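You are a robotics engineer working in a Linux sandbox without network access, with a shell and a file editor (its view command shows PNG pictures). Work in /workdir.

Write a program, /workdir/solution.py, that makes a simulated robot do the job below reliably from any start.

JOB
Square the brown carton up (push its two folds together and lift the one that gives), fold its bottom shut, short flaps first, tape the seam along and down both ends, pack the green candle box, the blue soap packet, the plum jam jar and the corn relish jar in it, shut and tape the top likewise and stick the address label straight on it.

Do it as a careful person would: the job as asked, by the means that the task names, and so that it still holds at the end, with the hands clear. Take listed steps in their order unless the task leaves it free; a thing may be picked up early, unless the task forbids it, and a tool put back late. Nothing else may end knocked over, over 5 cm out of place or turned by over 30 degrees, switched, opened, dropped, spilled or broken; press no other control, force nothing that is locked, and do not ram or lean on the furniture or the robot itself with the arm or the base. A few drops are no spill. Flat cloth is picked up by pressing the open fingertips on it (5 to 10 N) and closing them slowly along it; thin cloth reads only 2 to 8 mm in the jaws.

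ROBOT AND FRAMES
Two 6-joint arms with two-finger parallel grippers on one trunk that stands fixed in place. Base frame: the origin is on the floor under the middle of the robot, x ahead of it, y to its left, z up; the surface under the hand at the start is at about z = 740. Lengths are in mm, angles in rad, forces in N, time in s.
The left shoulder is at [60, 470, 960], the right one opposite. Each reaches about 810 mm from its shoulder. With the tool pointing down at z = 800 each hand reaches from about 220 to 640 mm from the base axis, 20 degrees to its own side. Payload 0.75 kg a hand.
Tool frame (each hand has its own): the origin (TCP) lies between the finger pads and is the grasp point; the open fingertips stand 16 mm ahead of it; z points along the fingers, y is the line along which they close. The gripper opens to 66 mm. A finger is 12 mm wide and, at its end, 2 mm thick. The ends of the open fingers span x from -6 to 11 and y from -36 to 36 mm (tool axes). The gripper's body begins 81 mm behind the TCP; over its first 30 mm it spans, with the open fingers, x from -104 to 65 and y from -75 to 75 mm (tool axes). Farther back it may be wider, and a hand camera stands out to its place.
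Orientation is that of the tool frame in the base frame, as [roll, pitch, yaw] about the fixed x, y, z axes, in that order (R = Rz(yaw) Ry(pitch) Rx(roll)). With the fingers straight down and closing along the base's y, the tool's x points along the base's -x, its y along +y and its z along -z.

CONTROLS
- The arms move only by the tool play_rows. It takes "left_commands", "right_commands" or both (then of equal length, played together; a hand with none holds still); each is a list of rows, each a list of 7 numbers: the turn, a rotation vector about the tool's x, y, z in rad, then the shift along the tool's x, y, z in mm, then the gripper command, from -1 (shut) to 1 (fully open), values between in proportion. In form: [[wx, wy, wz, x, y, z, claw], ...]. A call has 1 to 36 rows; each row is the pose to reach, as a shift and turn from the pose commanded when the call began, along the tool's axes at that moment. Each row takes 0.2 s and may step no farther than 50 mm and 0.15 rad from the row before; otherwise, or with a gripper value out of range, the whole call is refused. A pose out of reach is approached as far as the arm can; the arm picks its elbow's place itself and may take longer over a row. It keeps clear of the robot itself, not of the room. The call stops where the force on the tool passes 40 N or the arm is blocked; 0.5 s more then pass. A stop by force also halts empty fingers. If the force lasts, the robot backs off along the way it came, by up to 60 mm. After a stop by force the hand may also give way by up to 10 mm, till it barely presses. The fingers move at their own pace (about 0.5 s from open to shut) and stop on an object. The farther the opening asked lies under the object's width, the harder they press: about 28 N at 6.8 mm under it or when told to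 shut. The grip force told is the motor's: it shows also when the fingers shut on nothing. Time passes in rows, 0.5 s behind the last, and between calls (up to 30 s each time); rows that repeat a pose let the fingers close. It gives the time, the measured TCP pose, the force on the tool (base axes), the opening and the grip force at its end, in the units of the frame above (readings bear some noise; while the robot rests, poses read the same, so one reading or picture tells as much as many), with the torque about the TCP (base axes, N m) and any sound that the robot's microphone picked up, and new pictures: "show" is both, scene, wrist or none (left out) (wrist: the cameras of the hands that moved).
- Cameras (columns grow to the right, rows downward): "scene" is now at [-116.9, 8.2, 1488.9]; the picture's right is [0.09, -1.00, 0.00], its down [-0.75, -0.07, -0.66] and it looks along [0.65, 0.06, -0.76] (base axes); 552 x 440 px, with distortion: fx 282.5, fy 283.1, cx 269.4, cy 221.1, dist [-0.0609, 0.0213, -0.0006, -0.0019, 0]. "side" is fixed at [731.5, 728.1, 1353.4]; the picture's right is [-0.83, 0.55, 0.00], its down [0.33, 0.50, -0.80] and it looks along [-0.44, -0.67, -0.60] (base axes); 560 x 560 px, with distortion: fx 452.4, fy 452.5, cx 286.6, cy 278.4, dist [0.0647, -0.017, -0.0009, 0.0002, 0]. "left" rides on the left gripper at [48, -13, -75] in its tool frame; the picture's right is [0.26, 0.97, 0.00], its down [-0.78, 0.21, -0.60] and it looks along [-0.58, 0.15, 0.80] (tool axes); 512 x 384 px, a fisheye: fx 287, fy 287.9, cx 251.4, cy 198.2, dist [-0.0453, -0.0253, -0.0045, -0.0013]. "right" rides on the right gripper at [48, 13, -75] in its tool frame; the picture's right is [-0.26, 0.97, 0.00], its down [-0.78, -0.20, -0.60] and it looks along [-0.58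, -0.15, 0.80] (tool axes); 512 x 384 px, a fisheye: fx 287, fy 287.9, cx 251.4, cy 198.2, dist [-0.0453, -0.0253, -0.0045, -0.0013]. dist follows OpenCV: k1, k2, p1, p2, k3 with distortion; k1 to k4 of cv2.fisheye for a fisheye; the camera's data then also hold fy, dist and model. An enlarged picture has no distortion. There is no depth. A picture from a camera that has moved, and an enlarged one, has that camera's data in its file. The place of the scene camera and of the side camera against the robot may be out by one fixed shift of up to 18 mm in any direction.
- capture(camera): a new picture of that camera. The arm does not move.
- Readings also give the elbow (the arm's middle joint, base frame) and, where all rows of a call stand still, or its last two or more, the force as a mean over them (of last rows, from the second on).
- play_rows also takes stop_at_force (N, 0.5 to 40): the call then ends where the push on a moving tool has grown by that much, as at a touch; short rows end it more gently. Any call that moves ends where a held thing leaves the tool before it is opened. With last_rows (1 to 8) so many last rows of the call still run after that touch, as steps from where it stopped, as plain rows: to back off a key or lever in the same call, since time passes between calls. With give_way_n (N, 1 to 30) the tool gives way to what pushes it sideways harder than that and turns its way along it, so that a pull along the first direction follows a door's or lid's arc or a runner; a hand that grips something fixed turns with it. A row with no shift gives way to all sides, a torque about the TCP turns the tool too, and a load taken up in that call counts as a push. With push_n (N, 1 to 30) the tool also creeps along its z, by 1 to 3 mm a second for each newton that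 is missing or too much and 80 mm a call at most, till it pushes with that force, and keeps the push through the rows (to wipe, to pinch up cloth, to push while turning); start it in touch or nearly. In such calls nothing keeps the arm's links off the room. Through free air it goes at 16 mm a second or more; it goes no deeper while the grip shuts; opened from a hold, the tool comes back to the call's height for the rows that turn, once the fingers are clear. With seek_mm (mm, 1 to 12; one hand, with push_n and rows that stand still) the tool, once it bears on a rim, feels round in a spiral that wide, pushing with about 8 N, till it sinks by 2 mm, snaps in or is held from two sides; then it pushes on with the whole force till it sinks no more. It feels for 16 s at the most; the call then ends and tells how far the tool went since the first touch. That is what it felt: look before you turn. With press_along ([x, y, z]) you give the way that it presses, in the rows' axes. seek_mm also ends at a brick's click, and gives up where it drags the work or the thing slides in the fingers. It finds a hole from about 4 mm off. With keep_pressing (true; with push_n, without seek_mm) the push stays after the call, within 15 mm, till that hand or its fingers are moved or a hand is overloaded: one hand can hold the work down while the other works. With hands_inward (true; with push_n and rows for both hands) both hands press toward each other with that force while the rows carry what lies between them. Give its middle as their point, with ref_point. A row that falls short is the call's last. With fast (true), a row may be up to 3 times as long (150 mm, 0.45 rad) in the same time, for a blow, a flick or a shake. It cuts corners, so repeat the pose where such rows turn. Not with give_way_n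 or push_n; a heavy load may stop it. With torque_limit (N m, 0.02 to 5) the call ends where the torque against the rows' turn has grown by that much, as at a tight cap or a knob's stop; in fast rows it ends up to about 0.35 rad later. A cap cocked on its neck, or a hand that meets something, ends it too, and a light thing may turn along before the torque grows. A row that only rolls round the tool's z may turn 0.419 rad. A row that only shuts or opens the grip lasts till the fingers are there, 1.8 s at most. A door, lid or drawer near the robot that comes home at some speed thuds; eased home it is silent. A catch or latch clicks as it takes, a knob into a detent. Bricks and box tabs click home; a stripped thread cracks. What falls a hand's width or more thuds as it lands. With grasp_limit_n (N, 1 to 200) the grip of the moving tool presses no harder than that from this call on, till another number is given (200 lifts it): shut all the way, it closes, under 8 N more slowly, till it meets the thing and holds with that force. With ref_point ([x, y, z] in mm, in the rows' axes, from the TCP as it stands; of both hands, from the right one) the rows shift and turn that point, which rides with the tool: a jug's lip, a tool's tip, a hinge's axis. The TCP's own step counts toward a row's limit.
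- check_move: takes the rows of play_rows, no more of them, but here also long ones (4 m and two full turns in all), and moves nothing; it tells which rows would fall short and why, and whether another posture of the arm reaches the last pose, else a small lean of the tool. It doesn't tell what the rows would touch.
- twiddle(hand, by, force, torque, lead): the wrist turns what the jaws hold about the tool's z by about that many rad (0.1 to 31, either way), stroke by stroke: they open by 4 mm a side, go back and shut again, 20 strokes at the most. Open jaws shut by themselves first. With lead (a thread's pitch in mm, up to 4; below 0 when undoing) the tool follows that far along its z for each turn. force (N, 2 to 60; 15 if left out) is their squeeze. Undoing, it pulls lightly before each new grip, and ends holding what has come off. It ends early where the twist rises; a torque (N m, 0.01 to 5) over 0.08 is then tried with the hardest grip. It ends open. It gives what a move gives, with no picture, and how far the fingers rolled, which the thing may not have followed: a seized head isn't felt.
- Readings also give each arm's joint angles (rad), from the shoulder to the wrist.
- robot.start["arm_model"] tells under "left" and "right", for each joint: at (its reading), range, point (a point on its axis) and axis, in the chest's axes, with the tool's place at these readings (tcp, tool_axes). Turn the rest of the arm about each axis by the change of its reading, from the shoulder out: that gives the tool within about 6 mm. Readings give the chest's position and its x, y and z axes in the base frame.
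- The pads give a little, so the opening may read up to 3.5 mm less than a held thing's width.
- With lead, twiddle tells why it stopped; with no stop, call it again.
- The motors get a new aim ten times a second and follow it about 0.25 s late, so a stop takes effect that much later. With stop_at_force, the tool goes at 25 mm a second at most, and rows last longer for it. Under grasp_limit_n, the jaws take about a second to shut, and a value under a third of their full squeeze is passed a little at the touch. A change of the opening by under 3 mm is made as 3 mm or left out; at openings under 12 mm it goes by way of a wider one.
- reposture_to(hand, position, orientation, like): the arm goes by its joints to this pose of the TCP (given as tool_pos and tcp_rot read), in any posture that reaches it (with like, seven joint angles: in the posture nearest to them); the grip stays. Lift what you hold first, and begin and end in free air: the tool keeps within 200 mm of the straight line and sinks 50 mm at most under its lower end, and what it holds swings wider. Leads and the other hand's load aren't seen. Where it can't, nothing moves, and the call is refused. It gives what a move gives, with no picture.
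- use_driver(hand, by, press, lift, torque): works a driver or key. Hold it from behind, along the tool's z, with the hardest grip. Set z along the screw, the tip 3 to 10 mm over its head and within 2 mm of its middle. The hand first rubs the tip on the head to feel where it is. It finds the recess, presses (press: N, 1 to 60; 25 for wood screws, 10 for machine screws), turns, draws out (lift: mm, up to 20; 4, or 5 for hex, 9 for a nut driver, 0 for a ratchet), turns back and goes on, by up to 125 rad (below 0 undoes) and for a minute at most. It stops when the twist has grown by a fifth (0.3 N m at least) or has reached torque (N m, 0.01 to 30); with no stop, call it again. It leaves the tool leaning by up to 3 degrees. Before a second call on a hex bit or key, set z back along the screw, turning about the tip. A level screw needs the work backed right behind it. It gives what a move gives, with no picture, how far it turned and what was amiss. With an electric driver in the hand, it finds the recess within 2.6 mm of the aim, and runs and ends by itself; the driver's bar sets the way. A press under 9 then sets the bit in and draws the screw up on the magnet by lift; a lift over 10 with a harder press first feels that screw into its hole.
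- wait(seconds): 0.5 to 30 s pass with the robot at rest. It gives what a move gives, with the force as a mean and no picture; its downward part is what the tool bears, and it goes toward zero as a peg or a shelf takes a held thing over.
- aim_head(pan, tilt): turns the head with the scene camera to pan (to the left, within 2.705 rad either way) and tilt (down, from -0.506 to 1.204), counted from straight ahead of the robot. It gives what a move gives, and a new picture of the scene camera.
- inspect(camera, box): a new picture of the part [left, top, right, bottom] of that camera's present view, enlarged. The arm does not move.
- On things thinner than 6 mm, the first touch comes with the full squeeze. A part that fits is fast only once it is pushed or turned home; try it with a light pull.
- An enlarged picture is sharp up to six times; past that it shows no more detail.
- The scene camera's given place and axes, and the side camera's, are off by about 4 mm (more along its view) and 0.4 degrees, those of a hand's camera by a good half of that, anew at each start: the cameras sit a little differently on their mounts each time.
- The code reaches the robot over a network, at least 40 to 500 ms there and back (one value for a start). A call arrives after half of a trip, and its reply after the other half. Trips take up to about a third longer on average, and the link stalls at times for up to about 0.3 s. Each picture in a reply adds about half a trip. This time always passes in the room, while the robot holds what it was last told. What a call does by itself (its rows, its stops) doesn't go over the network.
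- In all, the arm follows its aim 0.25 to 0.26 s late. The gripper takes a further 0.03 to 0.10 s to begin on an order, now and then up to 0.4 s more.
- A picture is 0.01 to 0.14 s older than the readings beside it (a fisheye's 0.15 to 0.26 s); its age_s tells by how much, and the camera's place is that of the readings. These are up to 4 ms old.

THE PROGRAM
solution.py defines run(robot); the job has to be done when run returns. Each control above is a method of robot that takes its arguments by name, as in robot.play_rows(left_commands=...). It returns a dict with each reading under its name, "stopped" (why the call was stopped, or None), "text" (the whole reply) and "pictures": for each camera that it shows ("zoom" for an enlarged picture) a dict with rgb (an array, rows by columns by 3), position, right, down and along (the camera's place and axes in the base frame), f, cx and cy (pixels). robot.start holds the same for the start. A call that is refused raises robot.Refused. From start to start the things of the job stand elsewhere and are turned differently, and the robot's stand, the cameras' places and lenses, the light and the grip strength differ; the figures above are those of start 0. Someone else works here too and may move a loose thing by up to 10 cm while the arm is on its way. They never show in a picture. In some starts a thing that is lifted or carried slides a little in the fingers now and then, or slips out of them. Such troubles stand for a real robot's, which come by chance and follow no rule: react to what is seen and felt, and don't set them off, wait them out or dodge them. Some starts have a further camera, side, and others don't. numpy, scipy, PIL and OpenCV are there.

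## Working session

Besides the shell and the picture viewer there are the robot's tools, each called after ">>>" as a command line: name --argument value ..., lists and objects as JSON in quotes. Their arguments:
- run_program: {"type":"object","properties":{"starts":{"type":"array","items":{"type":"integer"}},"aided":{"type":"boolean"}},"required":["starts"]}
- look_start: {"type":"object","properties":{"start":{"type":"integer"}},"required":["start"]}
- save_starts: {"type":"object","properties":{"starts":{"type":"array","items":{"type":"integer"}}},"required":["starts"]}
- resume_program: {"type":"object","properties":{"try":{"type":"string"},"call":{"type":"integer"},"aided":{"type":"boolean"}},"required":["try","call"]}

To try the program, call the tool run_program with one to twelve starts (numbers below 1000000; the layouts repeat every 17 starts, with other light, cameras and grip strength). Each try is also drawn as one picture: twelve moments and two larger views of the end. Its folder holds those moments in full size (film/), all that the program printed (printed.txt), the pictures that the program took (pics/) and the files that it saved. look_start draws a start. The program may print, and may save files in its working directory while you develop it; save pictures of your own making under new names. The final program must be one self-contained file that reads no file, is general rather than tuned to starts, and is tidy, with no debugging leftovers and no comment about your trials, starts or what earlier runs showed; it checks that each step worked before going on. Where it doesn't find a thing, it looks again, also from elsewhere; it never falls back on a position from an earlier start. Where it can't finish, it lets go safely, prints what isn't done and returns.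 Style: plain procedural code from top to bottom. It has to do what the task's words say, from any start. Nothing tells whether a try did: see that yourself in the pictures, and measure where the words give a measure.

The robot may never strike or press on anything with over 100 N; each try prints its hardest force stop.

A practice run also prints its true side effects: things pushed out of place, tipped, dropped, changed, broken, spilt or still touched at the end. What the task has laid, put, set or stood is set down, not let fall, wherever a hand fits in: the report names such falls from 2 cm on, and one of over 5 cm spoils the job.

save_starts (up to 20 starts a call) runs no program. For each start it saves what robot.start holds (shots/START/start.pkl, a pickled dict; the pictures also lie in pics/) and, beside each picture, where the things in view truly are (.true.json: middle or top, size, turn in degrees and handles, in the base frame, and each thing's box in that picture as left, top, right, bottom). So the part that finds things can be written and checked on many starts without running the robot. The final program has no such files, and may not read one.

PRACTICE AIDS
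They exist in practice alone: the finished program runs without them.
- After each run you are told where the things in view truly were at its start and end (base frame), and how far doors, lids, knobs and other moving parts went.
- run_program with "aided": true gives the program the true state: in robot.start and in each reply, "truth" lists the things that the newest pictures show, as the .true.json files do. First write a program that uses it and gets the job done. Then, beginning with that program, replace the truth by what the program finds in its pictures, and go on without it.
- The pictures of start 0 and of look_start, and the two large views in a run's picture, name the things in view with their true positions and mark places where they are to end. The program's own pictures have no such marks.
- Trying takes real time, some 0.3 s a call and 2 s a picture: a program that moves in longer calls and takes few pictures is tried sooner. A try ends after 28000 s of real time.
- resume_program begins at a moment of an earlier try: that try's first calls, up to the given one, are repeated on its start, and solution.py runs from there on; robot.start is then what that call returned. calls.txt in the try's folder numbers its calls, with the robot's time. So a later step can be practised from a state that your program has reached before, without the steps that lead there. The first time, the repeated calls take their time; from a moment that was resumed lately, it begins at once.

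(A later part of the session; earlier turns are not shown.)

```bash
cd /workdir && cat work2.py
```

```text
# ------------------------------------------------------------------- taping
# Gun axes: x runs from the handle to the nose, y toward the roll, z up while it lies.

ROLLER = np.array([141, -50.5, 0])
GRIP = np.array([-55, -17, -4.0])
HELD = (turn(Y, 14) @ np.diag([1.0, -1, -1])).T  # the gun's axes in those of the tool
RAISINGS = [(swing, draw) for swing in (35, 15) for draw in (0.7, 0.3)]
GUN_BALLS = np.array([(141, -50, -14, 14), (141, -50, 14, 14), (110, -35, 0, 30), (32, 8, 0, 58),
                      (-35, -15, -5, 26), (-90, -17, 0, 16), (-140, -17, 0, 16)], float)
GUN_HULL = np.array([centre + radius * heading(yaw) + z * Z for yaw in range(0, 360, 15)
                     for centre, radius, zs in ((ROLLER, 12, (-28, 26)), ([32, 8, 0], 54, (-24, 24))) for z in zs]
                    + [(-35, -35, -29), (-35, 10, -29)])


def gun_axes(yaw, dip, roll):
    return turn(Z, yaw) @ turn(Y, dip) @ turn(X, roll)


def gun_key(roller, G):
    """The key that brings the held gun's roller to a point and its axes to G."""
    offset, held = WORLD['hold']
    R = G @ held.T
    return roller - R @ offset, R, 0


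def taping_key(a, b, c, dip, twist=0):
    """The gun leans against the way the wrist gives; it also gives in the jaws like a spring, which twist winds up."""
    u, n = box_axes()
    position, R, opening = gun_key(at(a, b, c), turn(u, 2) @ gun_axes(yaw_of(-u), dip, 90))
    return position, turn(-n, twist) @ R, opening


def raising_keys(swing, draw):
    """The gun is too heavy to lift lying flat, so it is turned upright with its nose on the table.

    Far out, the hand is canted to reach it.
    """
    centre, yaw = WORLD['things']['red tape gun']
    lying = gun_axes(yaw, 0, 0)
    cant = np.clip((np.linalg.norm((centre + lying @ GRIP - shoulder('left'))[:2]) - 525) / 3.6, 0, 22)
    keys = []
    for dip, roll, share, height in ((0, cant, 0, -cant / 3), (10, 1.5 * cant, 0, 0), (25, 10 + 1.3 * cant, 0, 0),
                                     (42, 28 + cant, 0.15, 0), (60, 42 + cant / 2, 0.4, 0), (74, 60, 0.7, 35),
                                     (80, 90, 1, 90)):
        G = gun_axes(yaw - share * swing, dip, roll)
        nose = centre + lying @ (ROLLER + draw * (1 - cosd(dip)) * (GRIP - ROLLER))
        nose[2] = TABLE + height - ((GUN_HULL - ROLLER) @ G.T)[:, 2].min()
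        keys.append(gun_key(nose, G))
    return keys + [shifted(keys[-1], 30 * Z), gun_key(nose + 110 * Z, gun_axes(yaw - 45, 82, 90))]


def grip(name, options, width, skip=('arm',)):
    """Shut the left jaws on a thing by the best of the lists of keys, whose second key is the grip."""
    for _ in range(4):
        keys = approach({'left': options}, lambda: look_from_hand(name), (*skip, name))['left']
        try:
            move('left', keys[1], step=15)
            if lag('left', -Z) < 8:
                jaws('left', 0)
            if aim('left')[2] == 0 and abs(gap('left') - width) < 7:
                WORLD['held'] = name, keys
                return keys
        except Trouble as trouble:
            print(trouble)
        move('left', shifted(aim('left'), 0, OPEN), shifted(aim('left'), 0, OPEN), keys[0])
        park('left')
        look_at_goods()
    raise Trouble(f'the {name} cannot be gripped')


def take_gun():
    WORLD['hold'] = HELD @ (ROLLER - GRIP), HELD

    def options():
        taping = [taping_key(0, 150, 60, 85), taping_key(-160, 0, 0, 92), taping_key(150, 0, -35, 0)]
        return [[shifted(up[0], 60 * Z, 54), shifted(up[0], 0, 54), *up, *taping]
                for up in (raising_keys(*way) for way in RAISINGS)]

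    keys = grip('red tape gun', options, 22, ('carton', 'arm'))
    ARM['left']['load'] = np.c_[(GUN_BALLS[:, :3] - GRIP) @ HELD.T, GUN_BALLS[:, 3]]
    del WORLD['blocks']['red tape gun']
    WORLD.setdefault('gun home', WORLD['things']['red tape gun'])
    move('left', *keys[3:9], step=15, bend=4.5)
    move('left', *keys[9:11], step=25, bend=4.5)
    note('gun up')


def look_at_held_gun():
    """See how the gun hangs in the hand, where it can slip and swing; say how well it matches."""
    (position, R), (offset, held) = pose('left'), WORLD['hold']
    parts = [*LOOKS['red tape gun'][0][:2], slab((32, -50, -24), (125, -40, 24))]
    if gap('left') < 12:
        raise Trouble('the tape gun is not in the hand')

    def model(x):
        return [position + (x[:3] + (part - GRIP) @ (spin(x[3:]) @ HELD).T) @ R.T for part in parts]

    def fit_from(guess):
        return fit(picture, signs, model, guess, [5, 4, 6, 3, 8, 3], (40, 30, 20, 12, 8, 5, 4, 4))

    picture = zoom(position + R @ (offset - held @ ROLLER), 210)
    signs = evidence(picture, LOOKS['red tape gun'][2](picture))
    last = np.r_[offset - held @ (ROLLER - GRIP), np.degrees(rotvec(held @ HELD.T))]
    x, _, match = fit_from(last - np.clip(last / 2, -5, 5))
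    if match < 0.36:
        x, _, match = max((fit_from([slide, 0, 0, 0, swing, 0]) for slide in (0, 25, 50) for swing in (-40, -20, 0, 20)),
                          key=lambda found: found[2])
    held = spin(x[3:]) @ HELD
    saw_held(x, match, held)
    if match > 0.36:
        WORLD['hold'] = x[:3] + held @ (ROLLER - GRIP), held
    return match


def roll(*places, step=8):
    keys = [taping_key(*place) for place in places]
    check('left', keys)
    LINK['heard'] = ''
    move('left', *keys, step=step, bend=4.5)
    log('   roller', where(pose('left')[0] + pose('left')[1] @ WORLD['hold'][0]).round(), 'lag', [round(lag('left', d)) for d in (*box_axes(), Z)], 'F', [round(push('left', d)) for d in (*box_axes(), Z)], round(gap('left'),1), LINK['heard'][-40:])
    return LINK['heard']


def aim_gun(*place):
    """Bring the roller to a place in free air, and put right how the gun is seen to hang there."""
    for _ in range(3):
        move('left', taping_key(*place), step=15, bend=4.5)
        settle('left')
        before = WORLD['hold']
        if look_at_held_gun() < 0.15:
            raise Trouble('the tape gun hangs askew')
        if np.linalg.norm(WORLD['hold'][0] - before[0]) < 4 and angle_between(WORLD['hold'][1], before[1]) < 3:
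            return


def on_seam(a, c):
    return a, 3, c, np.interp(a, [-112, -80, 119], [84, 82, 78])


def press_roller(a):
    """Step the roller down onto the seam until it bears with 8 N; return the height that it is aimed at."""
    look_at_carton()
    aim_gun(*on_seam(a, 26))
    least = lag('left', -Z)
    for c in range(22, -46, -4):
        roll(on_seam(a, c))
        least = min(least, lag('left', -Z))
        if lag('left', -Z) - least > 8 * give('left', Z) or (DRY and c < -8):
            return c
    raise Trouble('the roller felt nothing')


def tab_end():
    """The top's tape ends above where the bottom's comes up."""
    return -55 if WORLD['box']['state'] == 'standing' else -39


def tape_near_end():
    """Start the tape low on the near wall; the right hand keeps the carton from sliding.

    Tape that sticks is heard to rip off the roll; where it is not, the roller presses harder.
    """
    roll((40, 170, 50, 85), (-120, 120, 50, 90), (-165, 20, 25, 90), step=25)
    bear('right', 21)
    for twist in (17, 21, 24):
        aim_gun(-165, 0, -20, 87)
        roll((-158, 0, tab_end(), 87), (-140, 0, tab_end(), 87))
        if 'rip' in roll((-127, 0, tab_end(), 87, twist), (-127, 0, -27, 87, twist), step=4) or DRY:
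            break
    roll((-127, 0, -5, 87, twist), (-128, 0, 7, 87), (-116, 0, 24, 86), step=4)


def tape_along():
    """The roller and the first stretch of tape hold the flaps, so the right hand can make way."""
    c = press_roller(-112)
    roll(on_seam(-92, c))
    ease('right')
    u, n = box_axes()
    move('right', *[shifted(aim('right'), way) for way in (30 * Z + 10 * u, 45 * Z + 45 * u, 60 * Z + 45 * u - 150 * n)])
    for a in np.linspace(-50, 119, 5):
        if 'rip' not in roll(on_seam(a, c)) and not DRY:
            roll(on_seam(a, 26))
            c = press_roller(a - 60)
            roll(on_seam(a, c))


def tape_far_end():
    """Dab the tape over the far edge, roll it down and tip the blade against it."""
    def stop_keys(R):
        return [tips_at(at(a, 0, c), R, OPEN) for a, c in ((-165, 20), (-140, -22), (-122, -22))]

    look_at_carton()
    keys = approach({'right': lambda: [stop_keys(slanting(0, lean, flip)) for lean in (50, 40, 30) for flip in (-1, 1)]},
                    look_at_carton)['right']
    move('right', *keys[1:], step=10)
    roll((119, 0, 30, 70), (155, 0, 25, 35), step=12)
    u = WORLD['box']['u']
    for force in (7.5, 9, 10.5):
        aim_gun(152, 0, 4, 0)
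        free = lag('left', -u)
        for c in range(-2, -31, -7):
            roll((152, 0, c, 0), (152, 0, c, 0), (118, 0, c, 0), step=5)
            pressed = lag('left', -u) - free
            deep = 118 - np.clip(1.3 * (force * give('left', u) - pressed), 0, 14) * (pressed > 5)
            roll((deep, 0, c, 0), step=4)
            if c < -5 and pressed > 5:
                break
        if 'rip' in roll((deep, 0, tab_end() - 2, 0), step=4) or force > 10 or DRY:
            break
        roll((150, 0, tab_end(), 0))
    roll((deep + 16, 0, tab_end() + 4, 30), (deep + 16, 0, tab_end() + 4, 62, -8), step=5)
    roll((170, 0, tab_end(), 60), (165, 30, 50, 70), step=15)
    withdraw('right', 60)


def lowering_keys():
    """With its nose on the table, the gun swings back in the jaws to how it was taken."""
    offset, held = WORLD['hold']
    WORLD['hold'] = offset + (HELD - held) @ (ROLLER - GRIP), HELD
    options = [[aim('left'), *raising_keys(*way)[::-1]] for way in RAISINGS]
    return options[choose('left', options, ('carton', 'arm', 'leaflet'), held=True)[0]]


def put_gun_back():
    """A gun that lay at the end of the arm's reach is laid down a little nearer."""
    centre, yaw = WORLD['gun home']
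    out = (centre - shoulder('left')) * [1, 1, 0]
    centre = centre - unit(out) * np.clip(np.linalg.norm(out) - 550, 5, 22)
    WORLD['things']['red tape gun'] = centre, yaw
    move('left', lowering_keys()[1], step=25, bend=4.5)
    settle('left')
    look_at_held_gun()
    keys = lowering_keys()
    move('left', *keys[1:3], step=25, bend=4.5)
    move('left', *keys[3:], step=12, bend=4.5)
    let_go(54)
    nudge('left', 80 * Z)
    set_thing('red tape gun', [*centre[:2], yaw])


def tape_lies(picture, places):
    """Tape is redder than the card to either side of it, and less yellow where it glares; places are (a, c)."""
    def excess(colour):
        on, beside = (np.median(sample(picture[colour], project(picture, np.array(
            [[at(a, b, c) for b in across] for a, c in places]))), 1) for across in (range(-14, 15, 4), (-60, -45, 45, 60)))
        return on - beside

    signs = excess('red') - np.minimum(excess('yellow'), 0) / 3
    log('   tape', (100 * signs).round())
    return signs.min() > 0.035


def seam_taped():
    """The head looks at the seam and the near end, the left hand at the far end."""
    u, n = box_axes()
    tab = np.array([(LONG / 2 + CARD, c) for c in (-10, -21, -32)])
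    views = viewing_postures('left', at(LONG / 2, 0, -20), -u - 0.7 * n - 0.8 * Z, 0.15, 220)
    travel('left', min(views, key=lambda q: np.abs(q - ARM['left']['q']).sum()), OPEN)
    far_end = glance('left')
    park(*HANDS)
    return (tape_lies(look_at_carton(), [*tab * [-1, 1], *[(a, 1) for a in np.linspace(-108, 108, 16)]])
            & tape_lies(far_end, tab))


def tape_seam():
    take_gun()
    tape_near_end()
    tape_along()
    tape_far_end()
    WORLD['taped'] = WORLD['box']['state']
    put_gun_back()
```

```bash
cd /workdir && cat work5.py && cat work3.py
```

```text
# ------------------------------------------------------------ the whole job

def set_down():
    """Put what the left hand holds back where it was taken."""
    if not WORLD['held'] or gap('left') < 12:
        return
    name, keys = WORLD['held']
    if name in GOODS:
        nudge('left', max(0, keys[1][0][2] + 200 - aim('left')[0][2]) * Z)
        travel('left', choose('left', [keys[:2]])[1], 0)
        move('left', shifted(keys[1], Z, 0), step=12)
        let_go(keys[1][2])
    else:
        a, _, c = where(pose('left')[0] + pose('left')[1] @ WORLD['hold'][0])
        nudge('left', 25 * np.sign(a) * WORLD['box']['u'] + 20 * Z)
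        nudge('left', max(0, 50 - c) * Z)
        put_gun_back()
    set_thing(name, [*WORLD['things'][name][0][:2], WORLD['things'][name][1]])


def give_up_load():
    """What cannot be put back is lowered until something bears it."""
    if WORLD['held']:
        name, WORLD['held'], ARM['left']['load'] = WORLD['held'][0], None, None
        set_thing(name, [*WORLD['things'][name][0][:2], WORLD['things'][name][1]])
        if gap('left') > 12:
            feel({'left': -Z}, 400, 5)


def back_off(hand):
    if aim(hand)[2] == 0 and gap(hand) > 1:
        jaws(hand, min(OPEN, gap(hand) + 25))
    withdraw(hand, 30, step=10)
    nudge(hand, 50 * Z, step=15)


def stand_back():
    """After a mishap, stop pressing, let go and take the hands clear, as far as that can be done."""
    ease(*HANDS)
    for act, *arguments in ((back_off, 'right'), *[(set_down,)] * 3, (give_up_load,), (back_off, 'left'),
                            (park, 'right'), (park, 'left')):
        try:
            act(*arguments)
        except Trouble as trouble:
            print(trouble)


def look_again():
    """Find the carton, in any of the states that a mishap may have left it in, and the loose things."""
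    yaws = range(-45, 46, 15)
    set_box(**likeliest(zoom(WORLD['blocks']['carton'][0], 400), [{}, *WORLD['doubts']], yaws))
    look_at_carton(yaws, reach=200)
    look_at_goods()


def attempt(step, *arguments):
    """Each step can be begun again from what the cameras show."""
    WORLD['doubts'] = []
    for mishaps in range(4):
        try:
            if mishaps and 'station' in WORLD:
                look_again()
            return step(*arguments)
        except (Trouble, LINK['robot'].Refused) as trouble:
            print(f'{step.__name__}: {trouble}'); log_trouble(trouble)
            stand_back()
    raise Trouble('given up')


def seal():
    """Shut the long flaps and tape them, unless that is done; then look at the tape."""
    if WORLD['taped'] != WORLD['box']['state']:
        if WORLD['box']['folds'][0] < 0:
            shut_top()
        else:
            fold_long_flaps()
        tape_seam()
    if not seam_taped():
        WORLD['taped'] = None
        raise Trouble('the tape does not cover the seam and both ends')
    look_at_goods()


def turn_top_up():
    if WORLD['box']['state'] == 'standing':
        clear_goods()
        turn_over()


JOB = {'finding the things': [(survey,), (calibrate,)],
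       'squaring the carton up': [(open_carton,)],
       'shutting and taping the bottom': [(fold_bottom_short_flaps,), (turn_for_taping,), (seal,)],
       'turning the carton over': [(turn_top_up,), (turn_for_taping,), (spread_flaps,)],
       **{f'packing the {name}': [(pack, name)] for name in PLACES},
       'shutting and taping the top': [(seal,)],
       'sticking the label on': [(stick_label,)]}


def run(robot):
    connect(robot)
    WORLD.update(blocks={}, things={}, held=None, taped=None)
    for done, steps in enumerate(JOB.values()):
        try:
            for step in steps:
                attempt(*step)
        except Trouble:
            print('Not done:', ', '.join(list(JOB)[done:]))
            return
    print('The carton is packed, taped and labelled.')


# --------------------------------------------------- turning over and packing

FLOOR = 2 * CARD + TABLE - RIM['upright']
# Where each good goes: a, b, height over the floor, its tilt as it is let go, the hand's pitch.
PLACES = {'green candle box': (38, -56, 0, 20, 0), 'blue soap packet': (38, -55, 40, 16, 0),
          'plum jam jar': (68, 16, 0, 0, 12), 'corn relish jar': (0, 16, 0, 0, -15)}


def flipping_keys(hand, aside, yaw, way, lead, swing, flip):
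    """Two fingertips on one long wall roll the carton over; shut tips (way=0) are its pivot.

    The tips hold on card only where they meet it nearly square.
    """
    start, first = WORLD['box']['middle'], yaw_of(WORLD['box']['u'])
    keys = []
    for share, angle, height in ((0, 0, 110), (0, 0, 145), (1, 0, 165), (1, 12, 175), (1, 28, 188), (1, 50, 190),
                                 (1, 70, 186), (1, 90, 178), (1, 110, 170), (1, 130, 163), (1, 150, 150),
                                 (1, 168, 128), (1, 183, 104), (1, 183, 72)):
        out = heading(first + share * (yaw - first) + 90 * SIDE[hand])
        point = start + share * (WORLD['station'] + aside * Y - start) + (SHORT / 2 + 3) * out + height * Z
        roll = way * (angle + lead)
        along, slant = turn(out, roll) @ np.cross(out, Z), 12 * cosd(roll) + swing * sind(roll)
        slant += 6 * cosd(roll) * (height < 100)
        keys.append(tips_at(point, axes(-turn(along, slant) @ out, flip * along), OPEN * abs(way)))
    return [shifted(keys[0], SIDE[hand] * out * box_axes()[1]) for out in (35, 8)] + keys


def turn_over():
    def options(hand, *place):
        ways = [(way, lead, swing) for lead in (15, 32) for swing in (6, -6) for way in (1, -1)]
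        return [flipping_keys(hand, *place, *way, flip) for way in (ways if hand == 'right' else [(0, 0, 0)])
                for flip in (1, -1)]

    plan = max([(aside, yaw) for aside in (0, 25, 50) for yaw in (24, 12, 0)],
               key=lambda plan: sum(rate(h, options(h, *plan))[0] for h in HANDS))
    log('   option', plan)
    keys = approach({h: lambda h=h: options(h, *plan) for h in HANDS}, look_at_carton)
    n = box_axes()[1]
    inward = {h: -SIDE[h] * n for h in HANDS}
    play({h: k[1:2] for h, k in keys.items()}, step=15)
    before = {h: lag(h, inward[h]) for h in HANDS}
    for _ in range(8):
        play({h: [shifted(aim(h), 4 * inward[h])] for h in HANDS})
        if sum(lag(h, inward[h]) - before[h] for h in HANDS) > 7 or DRY:
            break
    else:
        raise Trouble('the carton is not between the hands')
    fix = {h: n * ((pose(h)[0] - k[2][0]) @ n) for h, k in keys.items()}
    for h in HANDS:
        ARM[h]['force'] = 8 * inward[h]
    play({h: [shifted(k[2], fix[h])] * 2 for h, k in keys.items()})
    log(fix); note('clamped')
    for a, b in ((3, 4), (4, 10), (10, 16)):
        across = unit((keys['left'][b - 1][0] - keys['right'][b - 1][0]) * [1, 1, 0])
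        for h in HANDS:
            inward[h] = -SIDE[h] * across
            ARM[h]['force'] = 8 * inward[h]
        play({h: [shifted(key, fix[h]) for key in k[a:b]] for h, k in keys.items()}, step=8, bend=5)
        note(f'key {b}'); peek()
    ease(*HANDS)
    play({h: [shifted(aim(h), -12 * inward[h]), shifted(aim(h), -45 * inward[h] + 30 * Z)] for h in HANDS}, step=8)
    set_box(state='upright', folds=[0, 0, 0, 0], wall=180 - WORLD['box']['wall'],
            middle=WORLD['station'] + plan[0] * Y, u=heading(plan[1]))
    look_at_carton()


def spreading_keys(side, swing, flip):
    """The shut fingers lay a long flap outward from inside; it springs half way back."""
    R = slanting(swing - 90 * side, 30, flip)
    keys = [tips_at(on_long_flap(side, 0, 62, fold) - side * box_axes()[1] * 9 * cosd(fold), R, 0)
            for fold in (22, 10, 0, -15, -30, -45, -60, -75, -82)]
    return [shifted(keys[0], 70 * Z), *keys, shifted(keys[-1], 110 * Z)]


def spread_flaps():
    keys = approach({h: lambda h=h: [spreading_keys(SIDE[h], swing, flip) for swing in (0, 25, -25) for flip in (1, -1)]
                     for h in HANDS}, look_at_carton, ('carton',))
    play({h: k[1:-1] for h, k in keys.items()}, step=9)
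    note('spread'); peek()
    play({h: k[-1:] for h, k in keys.items()}, step=14)
    set_box(folds=[-40, 0, -40, 0])
    look_at_carton()
    park('right')


def grip_on(name, yaw, pitch):
    """The key that has a good between the open jaws, with the camera's side toward yaw."""
    centre, height = WORLD['things'][name][0], GOODS[name][2]
    return tips_at(centre + (height / 2 - 11 - height / 5) * Z, leaning(heading(yaw), pitch), OPEN)


def grips_on(name, pitch):
    yaws = range(0, 360, 30) if 'jar' in name else WORLD['things'][name][1] + np.array([0, 180])
    return [grip_on(name, yaw, pitch) for yaw in yaws]


def take(name, options):
    keys = grip(name, options, GOODS[name][1])
    position, R, _ = keys[1]
    centre, half, turned = WORLD['blocks'].pop(name)
    ARM['left']['load'] = np.array([[*R.T @ (centre + s * (half[0] - half[1]) * turned[:, 0] - position),
                                     np.hypot(half[1], half[2])] for s in (1, -1)])
    return keys


def let_go(opening):
    ARM['left']['load'] = WORLD['held'] = None
    jaws('left', opening)


def room_at(name, point, low_keys):
    """How far a good at this point is from the carton's station and from the left hand at these keys."""
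    half, turned = np.array(GOODS[name]) / 2, turn(Z, WORLD['things'][name][1])
    balls = hand_balls(0)
    station = block(WORLD['station'] + 10 * Y, [LONG + 80, SHORT + 80, 400], turn(Z, STATION_YAW))
    return min(distance_to_block(point, station) - half[0],
               *[(distance_to_block(p + balls[:, :3] @ R.T, (point, half, turned)) - balls[:, 3]).min()
                 for p, R, _ in low_keys])


def free_place(name, low_keys):
    """The nearest place out of the way among the other things, and how high a good is lifted to it."""
    start, radius = WORLD['things'][name][0], np.hypot(*GOODS[name][:2]) / 2 - 8 * ('jar' in name)
    front = min(WORLD['things'][good][0][0] for good in GOODS)
    gun = WORLD['things']['red tape gun'][0]
    found = []
    for x in np.arange(max(front, 240), gun[0], 15):
        for y in np.arange(start[1], gun[1] + 160, 15):
            place = np.array([x, y, start[2]])
            room = np.min([distance_to_block(np.linspace(start, place, 12), other) - radius
                           for key, other in WORLD['blocks'].items() if key != name], 0)
            lift = 7 if room.min() >= min(12, room[0]) else 85
            cost = (np.linalg.norm(place - start) + lift + 20 * max(0, 35 - room_at(name, place, low_keys))
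                    + 20 * max(0, 35 - room[-1]))
            found.append((cost, place, lift))
    return min(found, key=lambda f: f[0])[1:]


def clear_goods():
    """Set those goods aside that stand where the carton is made up."""
    low_keys = [flipping_keys('left', 15, yaw, 0, 0, 0, 1)[-1] for yaw in (24, 34)]
    if WORLD['box']['wall'] < 60:
        low_keys += fold_path('left', [2], fold_ways()['left'])[1:3]
    for name in sorted(GOODS, key=lambda name: -WORLD['things'][name][0][1]):
        if room_at(name, WORLD['things'][name][0], low_keys) > 8:
            continue

        def options():
            place, lift = free_place(name, low_keys)
            way = place - WORLD['things'][name][0]
            return [[shifted(k, 70 * Z), k, shifted(k, lift * Z, 0), (k[0] + way + lift * Z, turn(Z, swing) @ k[1], 0),
                     (k[0] + way, turn(Z, swing) @ k[1], 0)]
                    for swing in (0, 50) for pitch in (0, 12, -12) for k in grips_on(name, pitch)]

        keys = take(name, options)
        centre, yaw = WORLD['things'][name]
        place = centre + keys[-1][0] - keys[1][0]
        log('   option: slide', name, centre[:2], place[:2], (keys[2][0] - keys[1][0])[2], [round(room_at(name, p, low_keys)) for p in (centre, place)])
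        move('left', *keys[2:], step=12)
        let_go(OPEN)
        set_thing(name, [*place[:2], yaw + angle_between(keys[1][1], keys[-1][1])])
        nudge('left', 80 * Z)


def packing_keys(name, offset):
    """Boxes go in tilted, so that the hand keeps off the back flap."""
    a, b, c, tilt, pitch = PLACES[name]
    u = WORLD['box']['u']
    keys = []
    for inward, up, least in ((1, 185, 20), (1, 110, 10), (0.5, 50, 0), (0.3, 6, 0), (0, 0, 0)):
        R = turn(u, -max(tilt, least)) @ leaning(u, pitch)
        rise = GOODS[name][2] / 2 * cosd(tilt) + GOODS[name][1] / 2 * sind(tilt) + 4
        keys.append((at(a, b + inward * 1.6 * tilt, FLOOR + c + rise + up) + R @ offset, R, 0))
    return keys


def pack(name):
    keys = take(name, lambda: [[shifted(k, 70 * Z), k, shifted(k, 110 * Z, 0)]
                               for k in grips_on(name, PLACES[name][4])])
    note('gripped')
    offset = keys[1][1].T @ (keys[1][0] - WORLD['things'][name][0])
    move('left', keys[2], step=20)
    keys = approach({'left': lambda: [packing_keys(name, offset)]}, look_at_carton)['left']
    try:
        move('left', *keys[1:3], step=16)
        settle('left')
        move('left', *keys[3:], step=7)
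    except Trouble as trouble:
        print(f'{name}: {trouble}')
    note('placed'); peek()
    if (pose('left')[0] - keys[-1][0])[2] > (14 if gap('left') > 20 else 60):
        raise Trouble(f'the {name} has not gone into its place')
    let_go(min(OPEN, GOODS[name][1] + 14))
    withdraw('left', 35, step=10)
    move('left', *[shifted(k, 0, aim('left')[2]) for k in keys[1::-1]], step=20)
    see_goods()
```

```bash
cd /workdir && cat work1.py
```

```text
# ------------------------------------------------- squaring and standing up

STATION_YAW = 35.0


def left_fold(wall, share):
    """Where the left fold is; once the carton is half open, it comes that share of the way to the right one."""
    box = WORLD['box']
    come = share * SHORT * np.diff(np.interp([box['wall'], wall], [48, 88], [0, 1]))[0]
    return box['middle'] + ((LONG + SHORT * cosd(box['wall'])) / 2 - come) * box['u']


def left_fold_keys(walls, share, swing, tilt, offset):
    """The edge of the shut left fingertips is at the left fold, which stays on the table."""
    u, n = box_axes()
    keys = []
    for wall in walls:
        point = left_fold(wall, share) + u + offset * n + np.interp(wall, [40, 52, 88], [5, 8.5, 11]) * Z
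        R = turn(u, -tilt) @ turn(Z, swing) @ leaning(-u, max(19, wall - 56))
        keys.append((point - R @ [11, 0, 16], R, 0))
    return keys


def right_fold_keys(walls, share, offset, flip):
    """The outer right fingertip sits in the groove of the right fold and leads it along its arc.

    From square on, the inner fingertip presses on top and the outer one lies behind the wall.
    """
    u, n = box_axes()

    def key(wall, radius, inward, up, lean, opening, finger):
        along = inward - LONG - 1 - radius * cosd(wall)
        point = left_fold(wall, share) + along * u + offset * n + (4.5 + radius * sind(wall) + up) * Z
        return tips_at(point, axes(u * sind(lean) - Z * cosd(lean), flip * u), opening, finger * flip)

    keys = []
    for wall in walls:
        if wall <= 88:
            keys.append(key(wall, SHORT - np.interp(wall, [30, 80], [0, 6]), 0, 0,
                            np.interp(wall, [20, 60], [15, 12]), 54, -1))
        elif wall <= 91:
            keys.append(key(88, SHORT, 55, -3, 25 * (wall == 91), 54 if wall == 89 else OPEN, 1))
        else:
            keys.append(key(wall, SHORT, 55 - 28 * np.tan(np.radians(wall - 90)), -3, 25, OPEN, 1))
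    return keys


def fold_path(hand, walls, way):
    """From above the table beside the fold, then along its arc."""
    keys = (left_fold_keys if hand == 'left' else right_fold_keys)(np.maximum(walls, WORLD['box']['wall']), *way)
    out = 12 * SIDE[hand] * box_axes()[0]
    return [shifted(keys[0], out + 50 * Z), shifted(keys[0], out + 8 * Z), *keys,
            shifted(keys[-1], out + 10 * Z), shifted(keys[-1], 2 * out + 45 * Z)]


def fold_ways():
    """How each hand is best turned to its fold, and how the two share the way."""
    def best(hand, ways, walls):
        return ways[choose(hand, [fold_path(hand, walls, way) for way in ways])[0]]

    walls = [2, 8, 30, 60, 88, 91, 128]
    offset = best('right', [(0.4, offset, flip) for offset in (0, 20, -20, 35) for flip in (1, -1)], walls)[1]
    left = best('left', [(share, swing, tilt, across) for swing in (0, -20, 20) for tilt in (0, 20, 35)
                         for share in (0.8, 0.4, 0) for across in (0, 35, -25) if abs(across - offset) < 50],
                [2, 30, 55, 70, 88])
    return {'left': left, 'right': best('right', [(left[0], offset, flip) for flip in (1, -1)], walls)}


def press_folds(force):
    for hand in HANDS:
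        ARM[hand]['force'] = -force * SIDE[hand] * WORLD['box']['u']


def span():
    return np.linalg.norm(pose('left')[0] - pose('right')[0])


def leave_folds():
    u = WORLD['box']['u']
    ease(*HANDS)
    play({h: [shifted(aim(h), 14 * SIDE[h] * u + up * Z) for up in (4, 50)] for h in HANDS}, step=12)
    look_at_carton()


def free_carton():
    """Two fingertips slide the flat carton out from under the robot's stand and away from the feeder."""
    def options():
        keys = [tips_at(WORLD['box']['middle'] - a * u + 10 * Z, leaning(heading(yaw), 0, flip), 50)
                for a in (70, 110, 30) for yaw in (50, 90, 10) for flip in (-1, 1)]
        return [[shifted(k, 50 * Z), shifted(k, 9 * Z), k, shifted(k, way), shifted(k, way + 50 * Z)] for k in keys]

    for _ in range(4):
        u, n = box_axes()
        ahead = 205 - WORLD['box']['middle'][0] + (LONG + SHORT) / 2 * abs(u[0]) + (HIGH / 2 + FLAP) * abs(n[0])
        aside = 12 - room_along('right', fold_path('right', [2, 8, 30], fold_ways()['right']), 'feeder')
        if max(ahead, aside) < 10:
            return
        way = (ahead > 0) * (ahead + 10) * X + (aside > 0) * (aside + 20) * u
        log('   option: drag', way)
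        keys = approach({'right': options}, look_at_carton)['right']
        move('right', keys[1], step=20)
        feel({'right': -Z}, 30)
        bear('right', 11)
        nudge('right', way, step=7)
        note('dragged')
        ease('right')
        move('right', keys[-1])
        set_box(middle=WORLD['box']['middle'] + way)
        look_at_carton()


def lift_fold(ways, walls, height):
    """The left fingertips stand on the table; the right one pushes the carton against them and lifts.

    If the carton opens, this returns each hand's keys for the angles in walls, put right by what was felt.
    """
    keys = approach({h: lambda h=h: [fold_path(h, walls[h], ways[h])] for h in HANDS}, look_at_carton)
    u = WORLD['box']['u']
    play({h: k[1:2] for h, k in keys.items()}, step=20)
    if not feel({h: -Z for h in HANDS}, 39):
        raise Trouble('the hands do not feel the table')
    level = pose('right')[0][2] + height
    log('touch', *[(pose(h)[0] - keys[h][2][0])[2].round(1) for h in HANDS])
    for along in (0, 7, 7):
        nudge('right', along * u + np.clip(level - pose('right')[0][2], -2, 2 if along else height) * Z, step=5)
    if not feel({'right': u}, 36):
        return None
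    for force in (10, 20):
        press_folds(force)
        play({h: [aim(h)] for h in HANDS})
    note(f"squeezed at {pose('right')[0][2] - level + height:.1f}")
    keys = {h: [shifted(key, aim(h)[0] - k[2][0]) for key in k[2:]] for h, k in keys.items()}
    before = span()
    move('right', *keys['right'][1:3], step=8)
    press_folds(13)
    play({'left': [aim('left')], 'right': keys['right'][3:7]}, step=12)
    note(f'lifted {span() - before:.1f}'); peek()
    if -26 < span() - before < -6 and lag('left', Z) > -5 and (push('right', u) > 4 or DRY):
        return keys
    ease(*HANDS)
    play({'left': [aim('left')], 'right': keys['right'][5::-1]}, step=12)
    return None


def catch_fold(ways, walls):
    """Take both folds of a carton that has sunk back half way."""
    keys = approach({h: lambda h=h: [fold_path(h, walls[h], ways[h])] for h in HANDS}, look_at_carton)
    play({h: k[1:2] for h, k in keys.items()}, step=20)
    feel({'left': -Z}, 39)
    keys['left'] = [shifted(key, (pose('left')[0] - keys['left'][2][0] + 4) * Z) for key in keys['left']]
    play({h: k[2:3] for h, k in keys.items()}, step=6)
    press_folds(8)
    play({h: k[2:9] for h, k in keys.items()}, step=12)
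    return {h: k[2:] for h, k in keys.items()}


def square_up():
    """Push the folds together and lift the right one; bend the walls past square to set them."""
    rise = [2, *range(8, 89, 4)]
    walls = {'left': rise, 'right': [*rise, 89, 90, 90, 91, *range(92, 129, 4), *range(124, 99, -4)]}
    for height in (9, 10.5, 7.5, 12, 6, 9):
        ways = fold_ways()
        keys = lift_fold(ways, walls, height) if WORLD['box']['wall'] < 8 else catch_fold(ways, walls)
        if keys:
            break
        leave_folds()
    else:
        raise Trouble('no fold gives')
    square, u = len(rise), WORLD['box']['u']
    for force, first, last in ((10, 7, 12), (6, 12, 17), (3, 17, square)):
        press_folds(force)
        play({h: k[first:last] for h, k in keys.items()}, step=14)
        note('arc')
    ease('right')
    move('right', keys['right'][square], step=8, bend=4)
    bear('right', 9)
    move('right', *keys['right'][square + 1:square + 6], step=8, bend=4)
    bear('right', 14)
    note('caged'); peek()
    set_box(middle=left_fold(88, ways['left'][0]) - (LONG / 2 - 12 + SHORT / 2 * cosd(112)) * u, wall=112)
    ease('left')
    move('left', *keys['left'][-2:])
    park('left')
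    for first in (square + 6, square + 10):
        move('right', *keys['right'][first:first + 4], step=12)
        bear('right', 12)
        note('bent'); peek()
    move('right', *keys['right'][square + 14:-2], step=12)
    look_at_carton(walls=(0, -20, 20, -45, -70))
    if WORLD['box']['wall'] < 80:
        raise Trouble('the carton did not open')


def upper_wall():
    """The middle of the lying carton's upper wall."""
    box = WORLD['box']
    return (box['middle'] - SHORT / 2 * cosd(box['wall']) * box['u']
            + (SHORT * sind(box['wall']) + 1.5 * CARD) * Z)


def carrying_keys(slant, offset, delay, flip):
    """Pinch the upper bottom flap, then carry the carton, bottom up, to the station."""
    u, n = box_axes()
    start, goal = upper_wall(), WORLD['station']

    def key(wall, M, bent, opening):
        flap, normal = M @ [0, cosd(bent), sind(bent)], M @ [0, -sind(bent), cosd(bent)]
        point = wall + M @ [offset, HIGH / 2, 0] + (FLAP - 17) * flap
        return point, axes(M[:, 0] * sind(slant) - flap * cosd(slant), flip * normal), opening

    lying = np.c_[u, n, Z]
    pinch = key(start, lying, 22, OPEN)
    keys = [shifted(pinch, -55 * pinch[1][:, 2] - 20 * Z), shifted(pinch, -10 * Z), shifted(pinch, 0, 0)]
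    for t, height in ((0, 125), (0.05, 175), (0.15, 190), (0.3, 200), (0.5, 200), (0.75, 190), (1, 170), (1, 134)):
        M = turn(Z, (STATION_YAW - yaw_of(u)) * t**delay) @ turn(u, 90 * t) @ lying
        middle = (start + (goal - start) * t) * [1, 1, 0] + (TABLE + height) * Z
        keys.append(key(middle + M @ [-20 * t, 0, SHORT / 2], M, 22 + 4 * min(1, 2 * t), 0))
    return keys + [shifted(keys[-1], 0, OPEN), shifted(keys[-1], -55 * keys[-1][1][:, 2], OPEN)]


def stand_up():
    """The left hand keeps the carton open while the right one takes it and stands it up."""
    def holding():
        point = upper_wall() + 55 * WORLD['box']['u']
        keys = [tips_at(point, slanting(azimuth, lean, flip), 0) for azimuth in (180, 210, 240)
                for lean in (25, 40) for flip in (1, -1)]
        return [[shifted(k, 45 * Z), shifted(k, -3 * Z), shifted(k, 60 * Z)] for k in keys]

    held = approach({'left': holding}, look_at_carton, ('carton',))['left']
    ARM['left']['force'] = -5 * Z
    move('left', held[1], step=12)
    note('left holds')
    ease('right')
    nudge('right', 45 * Z - 15 * WORLD['box']['u'], step=12)
    look_at_carton(walls=(0, -25, -60))
    if WORLD['box']['wall'] > 125:
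        nudge('left', SHORT * (sind(122) - sind(WORLD['box']['wall'])) * Z, step=6)
        look_at_carton(walls=(0, -25, -60))
    if WORLD['box']['wall'] < 75:
        raise Trouble('the carton fell shut again')
    ways = [(slant, offset, delay, flip) for slant in (35, 45, 25) for offset in (0, -35)
            for delay in (1, 0.5, 2) for flip in (1, -1)]
    keys = approach({'right': lambda: [carrying_keys(*way) for way in ways]}, look_at_carton)['right']
    move('right', keys[1], step=15)
    move('right', keys[2], keys[2], keys[2], step=5)
    note('pinched')
    if not 1 < gap('right') < 7:
        raise Trouble('the flap is not between the fingers')
    ease('left')
    move('left', held[2], step=20)
    park('left')
    WORLD['doubts'].append({'state': 'standing', 'middle': WORLD['station'], 'u': heading(STATION_YAW), 'wall': 82})
    move('right', *keys[3:-3], step=22)
    if gap('right') < 1:
        raise Trouble('the carton slipped out of the fingers')
    move('right', keys[-3], step=8)
    jaws('right', OPEN)
    move('right', keys[-1], step=15)
    set_box(**WORLD['doubts'][-1])
    look_at_carton(walls=(0, -15, 12))


def open_carton():
    if WORLD['box']['state'] == 'lying':
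        WORLD['doubts'] = [{'state': 'lying', 'u': WORLD['box']['u'], 'wall': wall} for wall in (2.2, 25, 45, 115)]
        clear_goods()
        if WORLD['box']['wall'] < 8:
            free_carton()
            clear_goods()
        if WORLD['box']['wall'] < 84:
            square_up()
        stand_up()


# --------------------------------------------------------- folding the flaps

def front_wall():
    """The middle of the front wall's upper crease, also while the carton is askew."""
    wall = WORLD['box']['wall']
    return at((SHORT / 2 + 2) * cosd(wall), (SHORT / 2 + 2) * sind(wall), 0)


def draw_into_place(yaw):
    """Pinch the front flap from above and draw the carton to the station."""
    def keys(tilt, lean, flip):
        def key(crease, u, opening, tilt):
            R = turn(u, -tilt) @ axes(-Z * cosd(lean) - u * sind(lean), flip * np.cross(Z, u))
            return tips_at(crease + 40 * u + tilt / 2 * np.cross(Z, u) + 61 * Z, R, opening)

        place = WORLD['station'] + (SHORT / 2 + 2) * heading(yaw + 90) + (at(0, 0, -1)[2] - TABLE) * Z
        pinch = key(front_wall(), WORLD['box']['u'], OPEN, tilt)
        return [shifted(pinch, 50 * Z), pinch, shifted(pinch, 0, 0), key(place, heading(yaw), 0, 0)]

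    way = approach({'left': lambda: [keys(tilt, lean, flip) for tilt in (0, 15) for lean in (0, 10, 20)
                                     for flip in (1, -1)]}, look_at_carton)['left']
    move('left', way[1], step=15)
    jaws('left', 0)
    if not 1 < gap('left') < 7:
        raise Trouble('the front flap is not between the fingers')
    move('left', way[3], step=12)
    set_box(middle=WORLD['station'] - SHORT / 2 * cosd(WORLD['box']['wall']) * heading(yaw), u=heading(yaw))


def release_flap():
    jaws('left', OPEN)
    nudge('left', 60 * Z)


def turn_for_taping():
    """Turn the carton so far that the gun's handle will pass beside the leaflet."""
    for yaw in range(32, 51, 2):
        handle = WORLD['station'] + np.outer([330, 380, 435], heading(yaw)) + (at(0, 0, -10)[2] - TABLE) * Z
        if distance_to_block(handle, WORLD['blocks']['leaflet']).min() > 42:
            break
    log('   option: yaw', yaw)
    if not -1.5 < yaw_of(WORLD['box']['u']) - yaw < 5 or np.linalg.norm(WORLD['box']['middle'] - WORLD['station']) > 12:
        draw_into_place(yaw + 2)
        release_flap()
        look_at_carton()


def squaring_keys(lean):
    """Push the near flap beside the pinched wall: the carton comes square and the flap folds in."""
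    u, n = box_axes()

    def key(wall, inward, height, opening, across):
        back = -u * cosd(wall) - n * sind(wall)
        out = np.cross(back, Z)
        point = front_wall() - (LONG / 2 + 2) * u + across * back + (2 - inward) * out + (height - 2) * Z
        return tips_at(point, leaning(-out, lean, -1), opening)

    wall = min(WORLD['box']['wall'], 90)
    steps = ((0, 66, 3, 60, 53), (15, 66, 5, 60, 53), (30, 64, 6, 54, 56), (45, 60, 6, 44, 61),
             (60, 56, 5, 28, 68), (75, 52, 4, 16, 78), (90, 48, 2, 0, 80), (105, 46, 0, 0, 80))
    return [key(wall - 8, -25, 64, 60, 53), key(wall, 0, 64, 60, 53)] + [
        key(90, r * sind(fold) + more, r * cosd(fold), opening, across)
        for fold, r, more, opening, across in steps]


def creasing_keys(end, first, last, roll, flip):
    """Astride an end wall, one finger folds the short flap in and squeezes it against the wall.

    Bent that far, the flap springs back only to level.
    """
    u, n = box_axes()
    R = axes(-(Z * cosd(roll) + n * sind(roll)) * cosd(24) - end * u * sind(24), flip * end * u)
    steps = ((0, 66, 66), (25, 62, 66), (45, 56, 66), (70, 50, 66), (90, 48, 66), (110, 48, 66),
             (125, 47, 58), (140, 44, 44), (155, 40, 26), (165, 38, 15), (170, 38, 8))
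    keys = [tips_at(on_short_flap(end, 0, r, fold), R, opening, -flip)
            for fold, r, opening in steps if first <= fold <= last]
    way_out = [k for k in keys[:0:-1]] + [shifted(keys[1], 55 * Z - 15 * end * u)]
    return [shifted(keys[0], 20 * end * u + 8 * Z)] + keys + way_out


def crease(hand, end, first, last=170):
    keys = approach({hand: lambda: [creasing_keys(end, first, last, roll, flip)
                                    for roll in (0, 10, 20, 30, -10) for flip in (1, -1)]},
                    look_at_carton)[hand]
    half = len(keys) // 2 + 1
    move(hand, *keys[1:half], step=6)
    note('creased')
    move(hand, *keys[half:], step=10)


def fold_bottom_short_flaps():
    draw_into_place(STATION_YAW)
    for _ in range(3):
        look_at_carton(walls=(0, -15, 15))
        keys = approach({'right': lambda: [squaring_keys(lean) for lean in (55, 50)]}, look_at_carton)['right']
        move('right', *keys[1:], step=6)
        settle('right')
        set_box(middle=WORLD['station'], wall=88, folds=[0, 0, 0, 95])
        look_at_carton()
        if abs(WORLD['box']['wall'] - 90) < 7:
            break
        move('right', *keys[::-1], step=12)
        set_box(folds=[0, 0, 0, 15])
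    else:
        raise Trouble('the carton does not come square')
    R = aim('right')[1]
    move('right', tips_at(on_short_flap(-1, 0, 48, 80), R, 0), tips_at(on_short_flap(-1, 0, 52, 50), R, 10),
         tips_at(at(-128, 0, 48), R, 40), tips_at(at(-140, 0, 10), R, 56), tips_at(at(-136, 0, -22), R, 56),
         tips_at(at(-127, 0, -22), R, 56), step=14)
    release_flap()
    set_box(folds=[0, 0, 0, 50])
    crease('left', 1, 0)
    set_box(folds=[0, 92, 0, 50])
    withdraw('right', 30)
    crease('right', -1, 25)
    set_box(folds=[0, 92, 0, 92])
    look_at_carton()


def long_flap_keys(side, a, first, R):
    keys = [tips_at(on_long_flap(side, a, 60, fold), R, 0) for fold in range(first, 91, 15)]
    return [shifted(keys[0], (25 - first) * side * box_axes()[1]), *keys, shifted(keys[-1], -5 * Z)]


def front_flap_options(first):
    return [long_flap_keys(1, 88, first, slanting(azimuth, lean, flip))
            for azimuth in (-90, -110) for lean in (40, 46) for flip in (1, -1)]


def back_flap_keys(first):
    """The shut fingers fold the back flap; in five more keys one of them reaches over the seam."""
    R = slanting(40, 43, 1)
    point, raised = on_long_flap(-1, 80, 60, 90) - 6 * Z, turn(turn(Z, 40) @ box_axes()[0], 12) @ R
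    return [*long_flap_keys(-1, 80, first, R), *[tips_at(point, raised, w, 1) for w in (0, 22, 44, OPEN)],
            tips_at(point - 4 * Z, R, OPEN, 1)]


def hold_seam(keys):
    """The right hand takes over both long flaps, which frees the left one."""
    set_box(folds=[88, 92, 88, 92])
    WORLD['doubts'] = [{'folds': [50, 92, back, 92]} for back in (50, -40)]
    note('folded'); peek()
    move('right', *keys, step=7, bend=4)
    bear('right', 9)
    note('holding')
    n = box_axes()[1]
    move('left', shifted(aim('left'), 20 * n + 40 * Z), shifted(aim('left'), 100 * n + 100 * Z))
    if likeliest(look_at_carton(), [{}, *WORLD['doubts']]) or lag('right', -Z) > 32:
        raise Trouble('the long flaps are not held shut')


def fold_long_flaps():
    first = -45 if min(WORLD['box']['folds']) < 0 else 0
    keys = approach({'left': lambda: front_flap_options(first), 'right': lambda: [back_flap_keys(first)]}, look_at_carton)
    play({'left': keys['left'][1:], 'right': keys['right'][1:-5]}, step=7)
    hold_seam(keys['right'][-5:])
```

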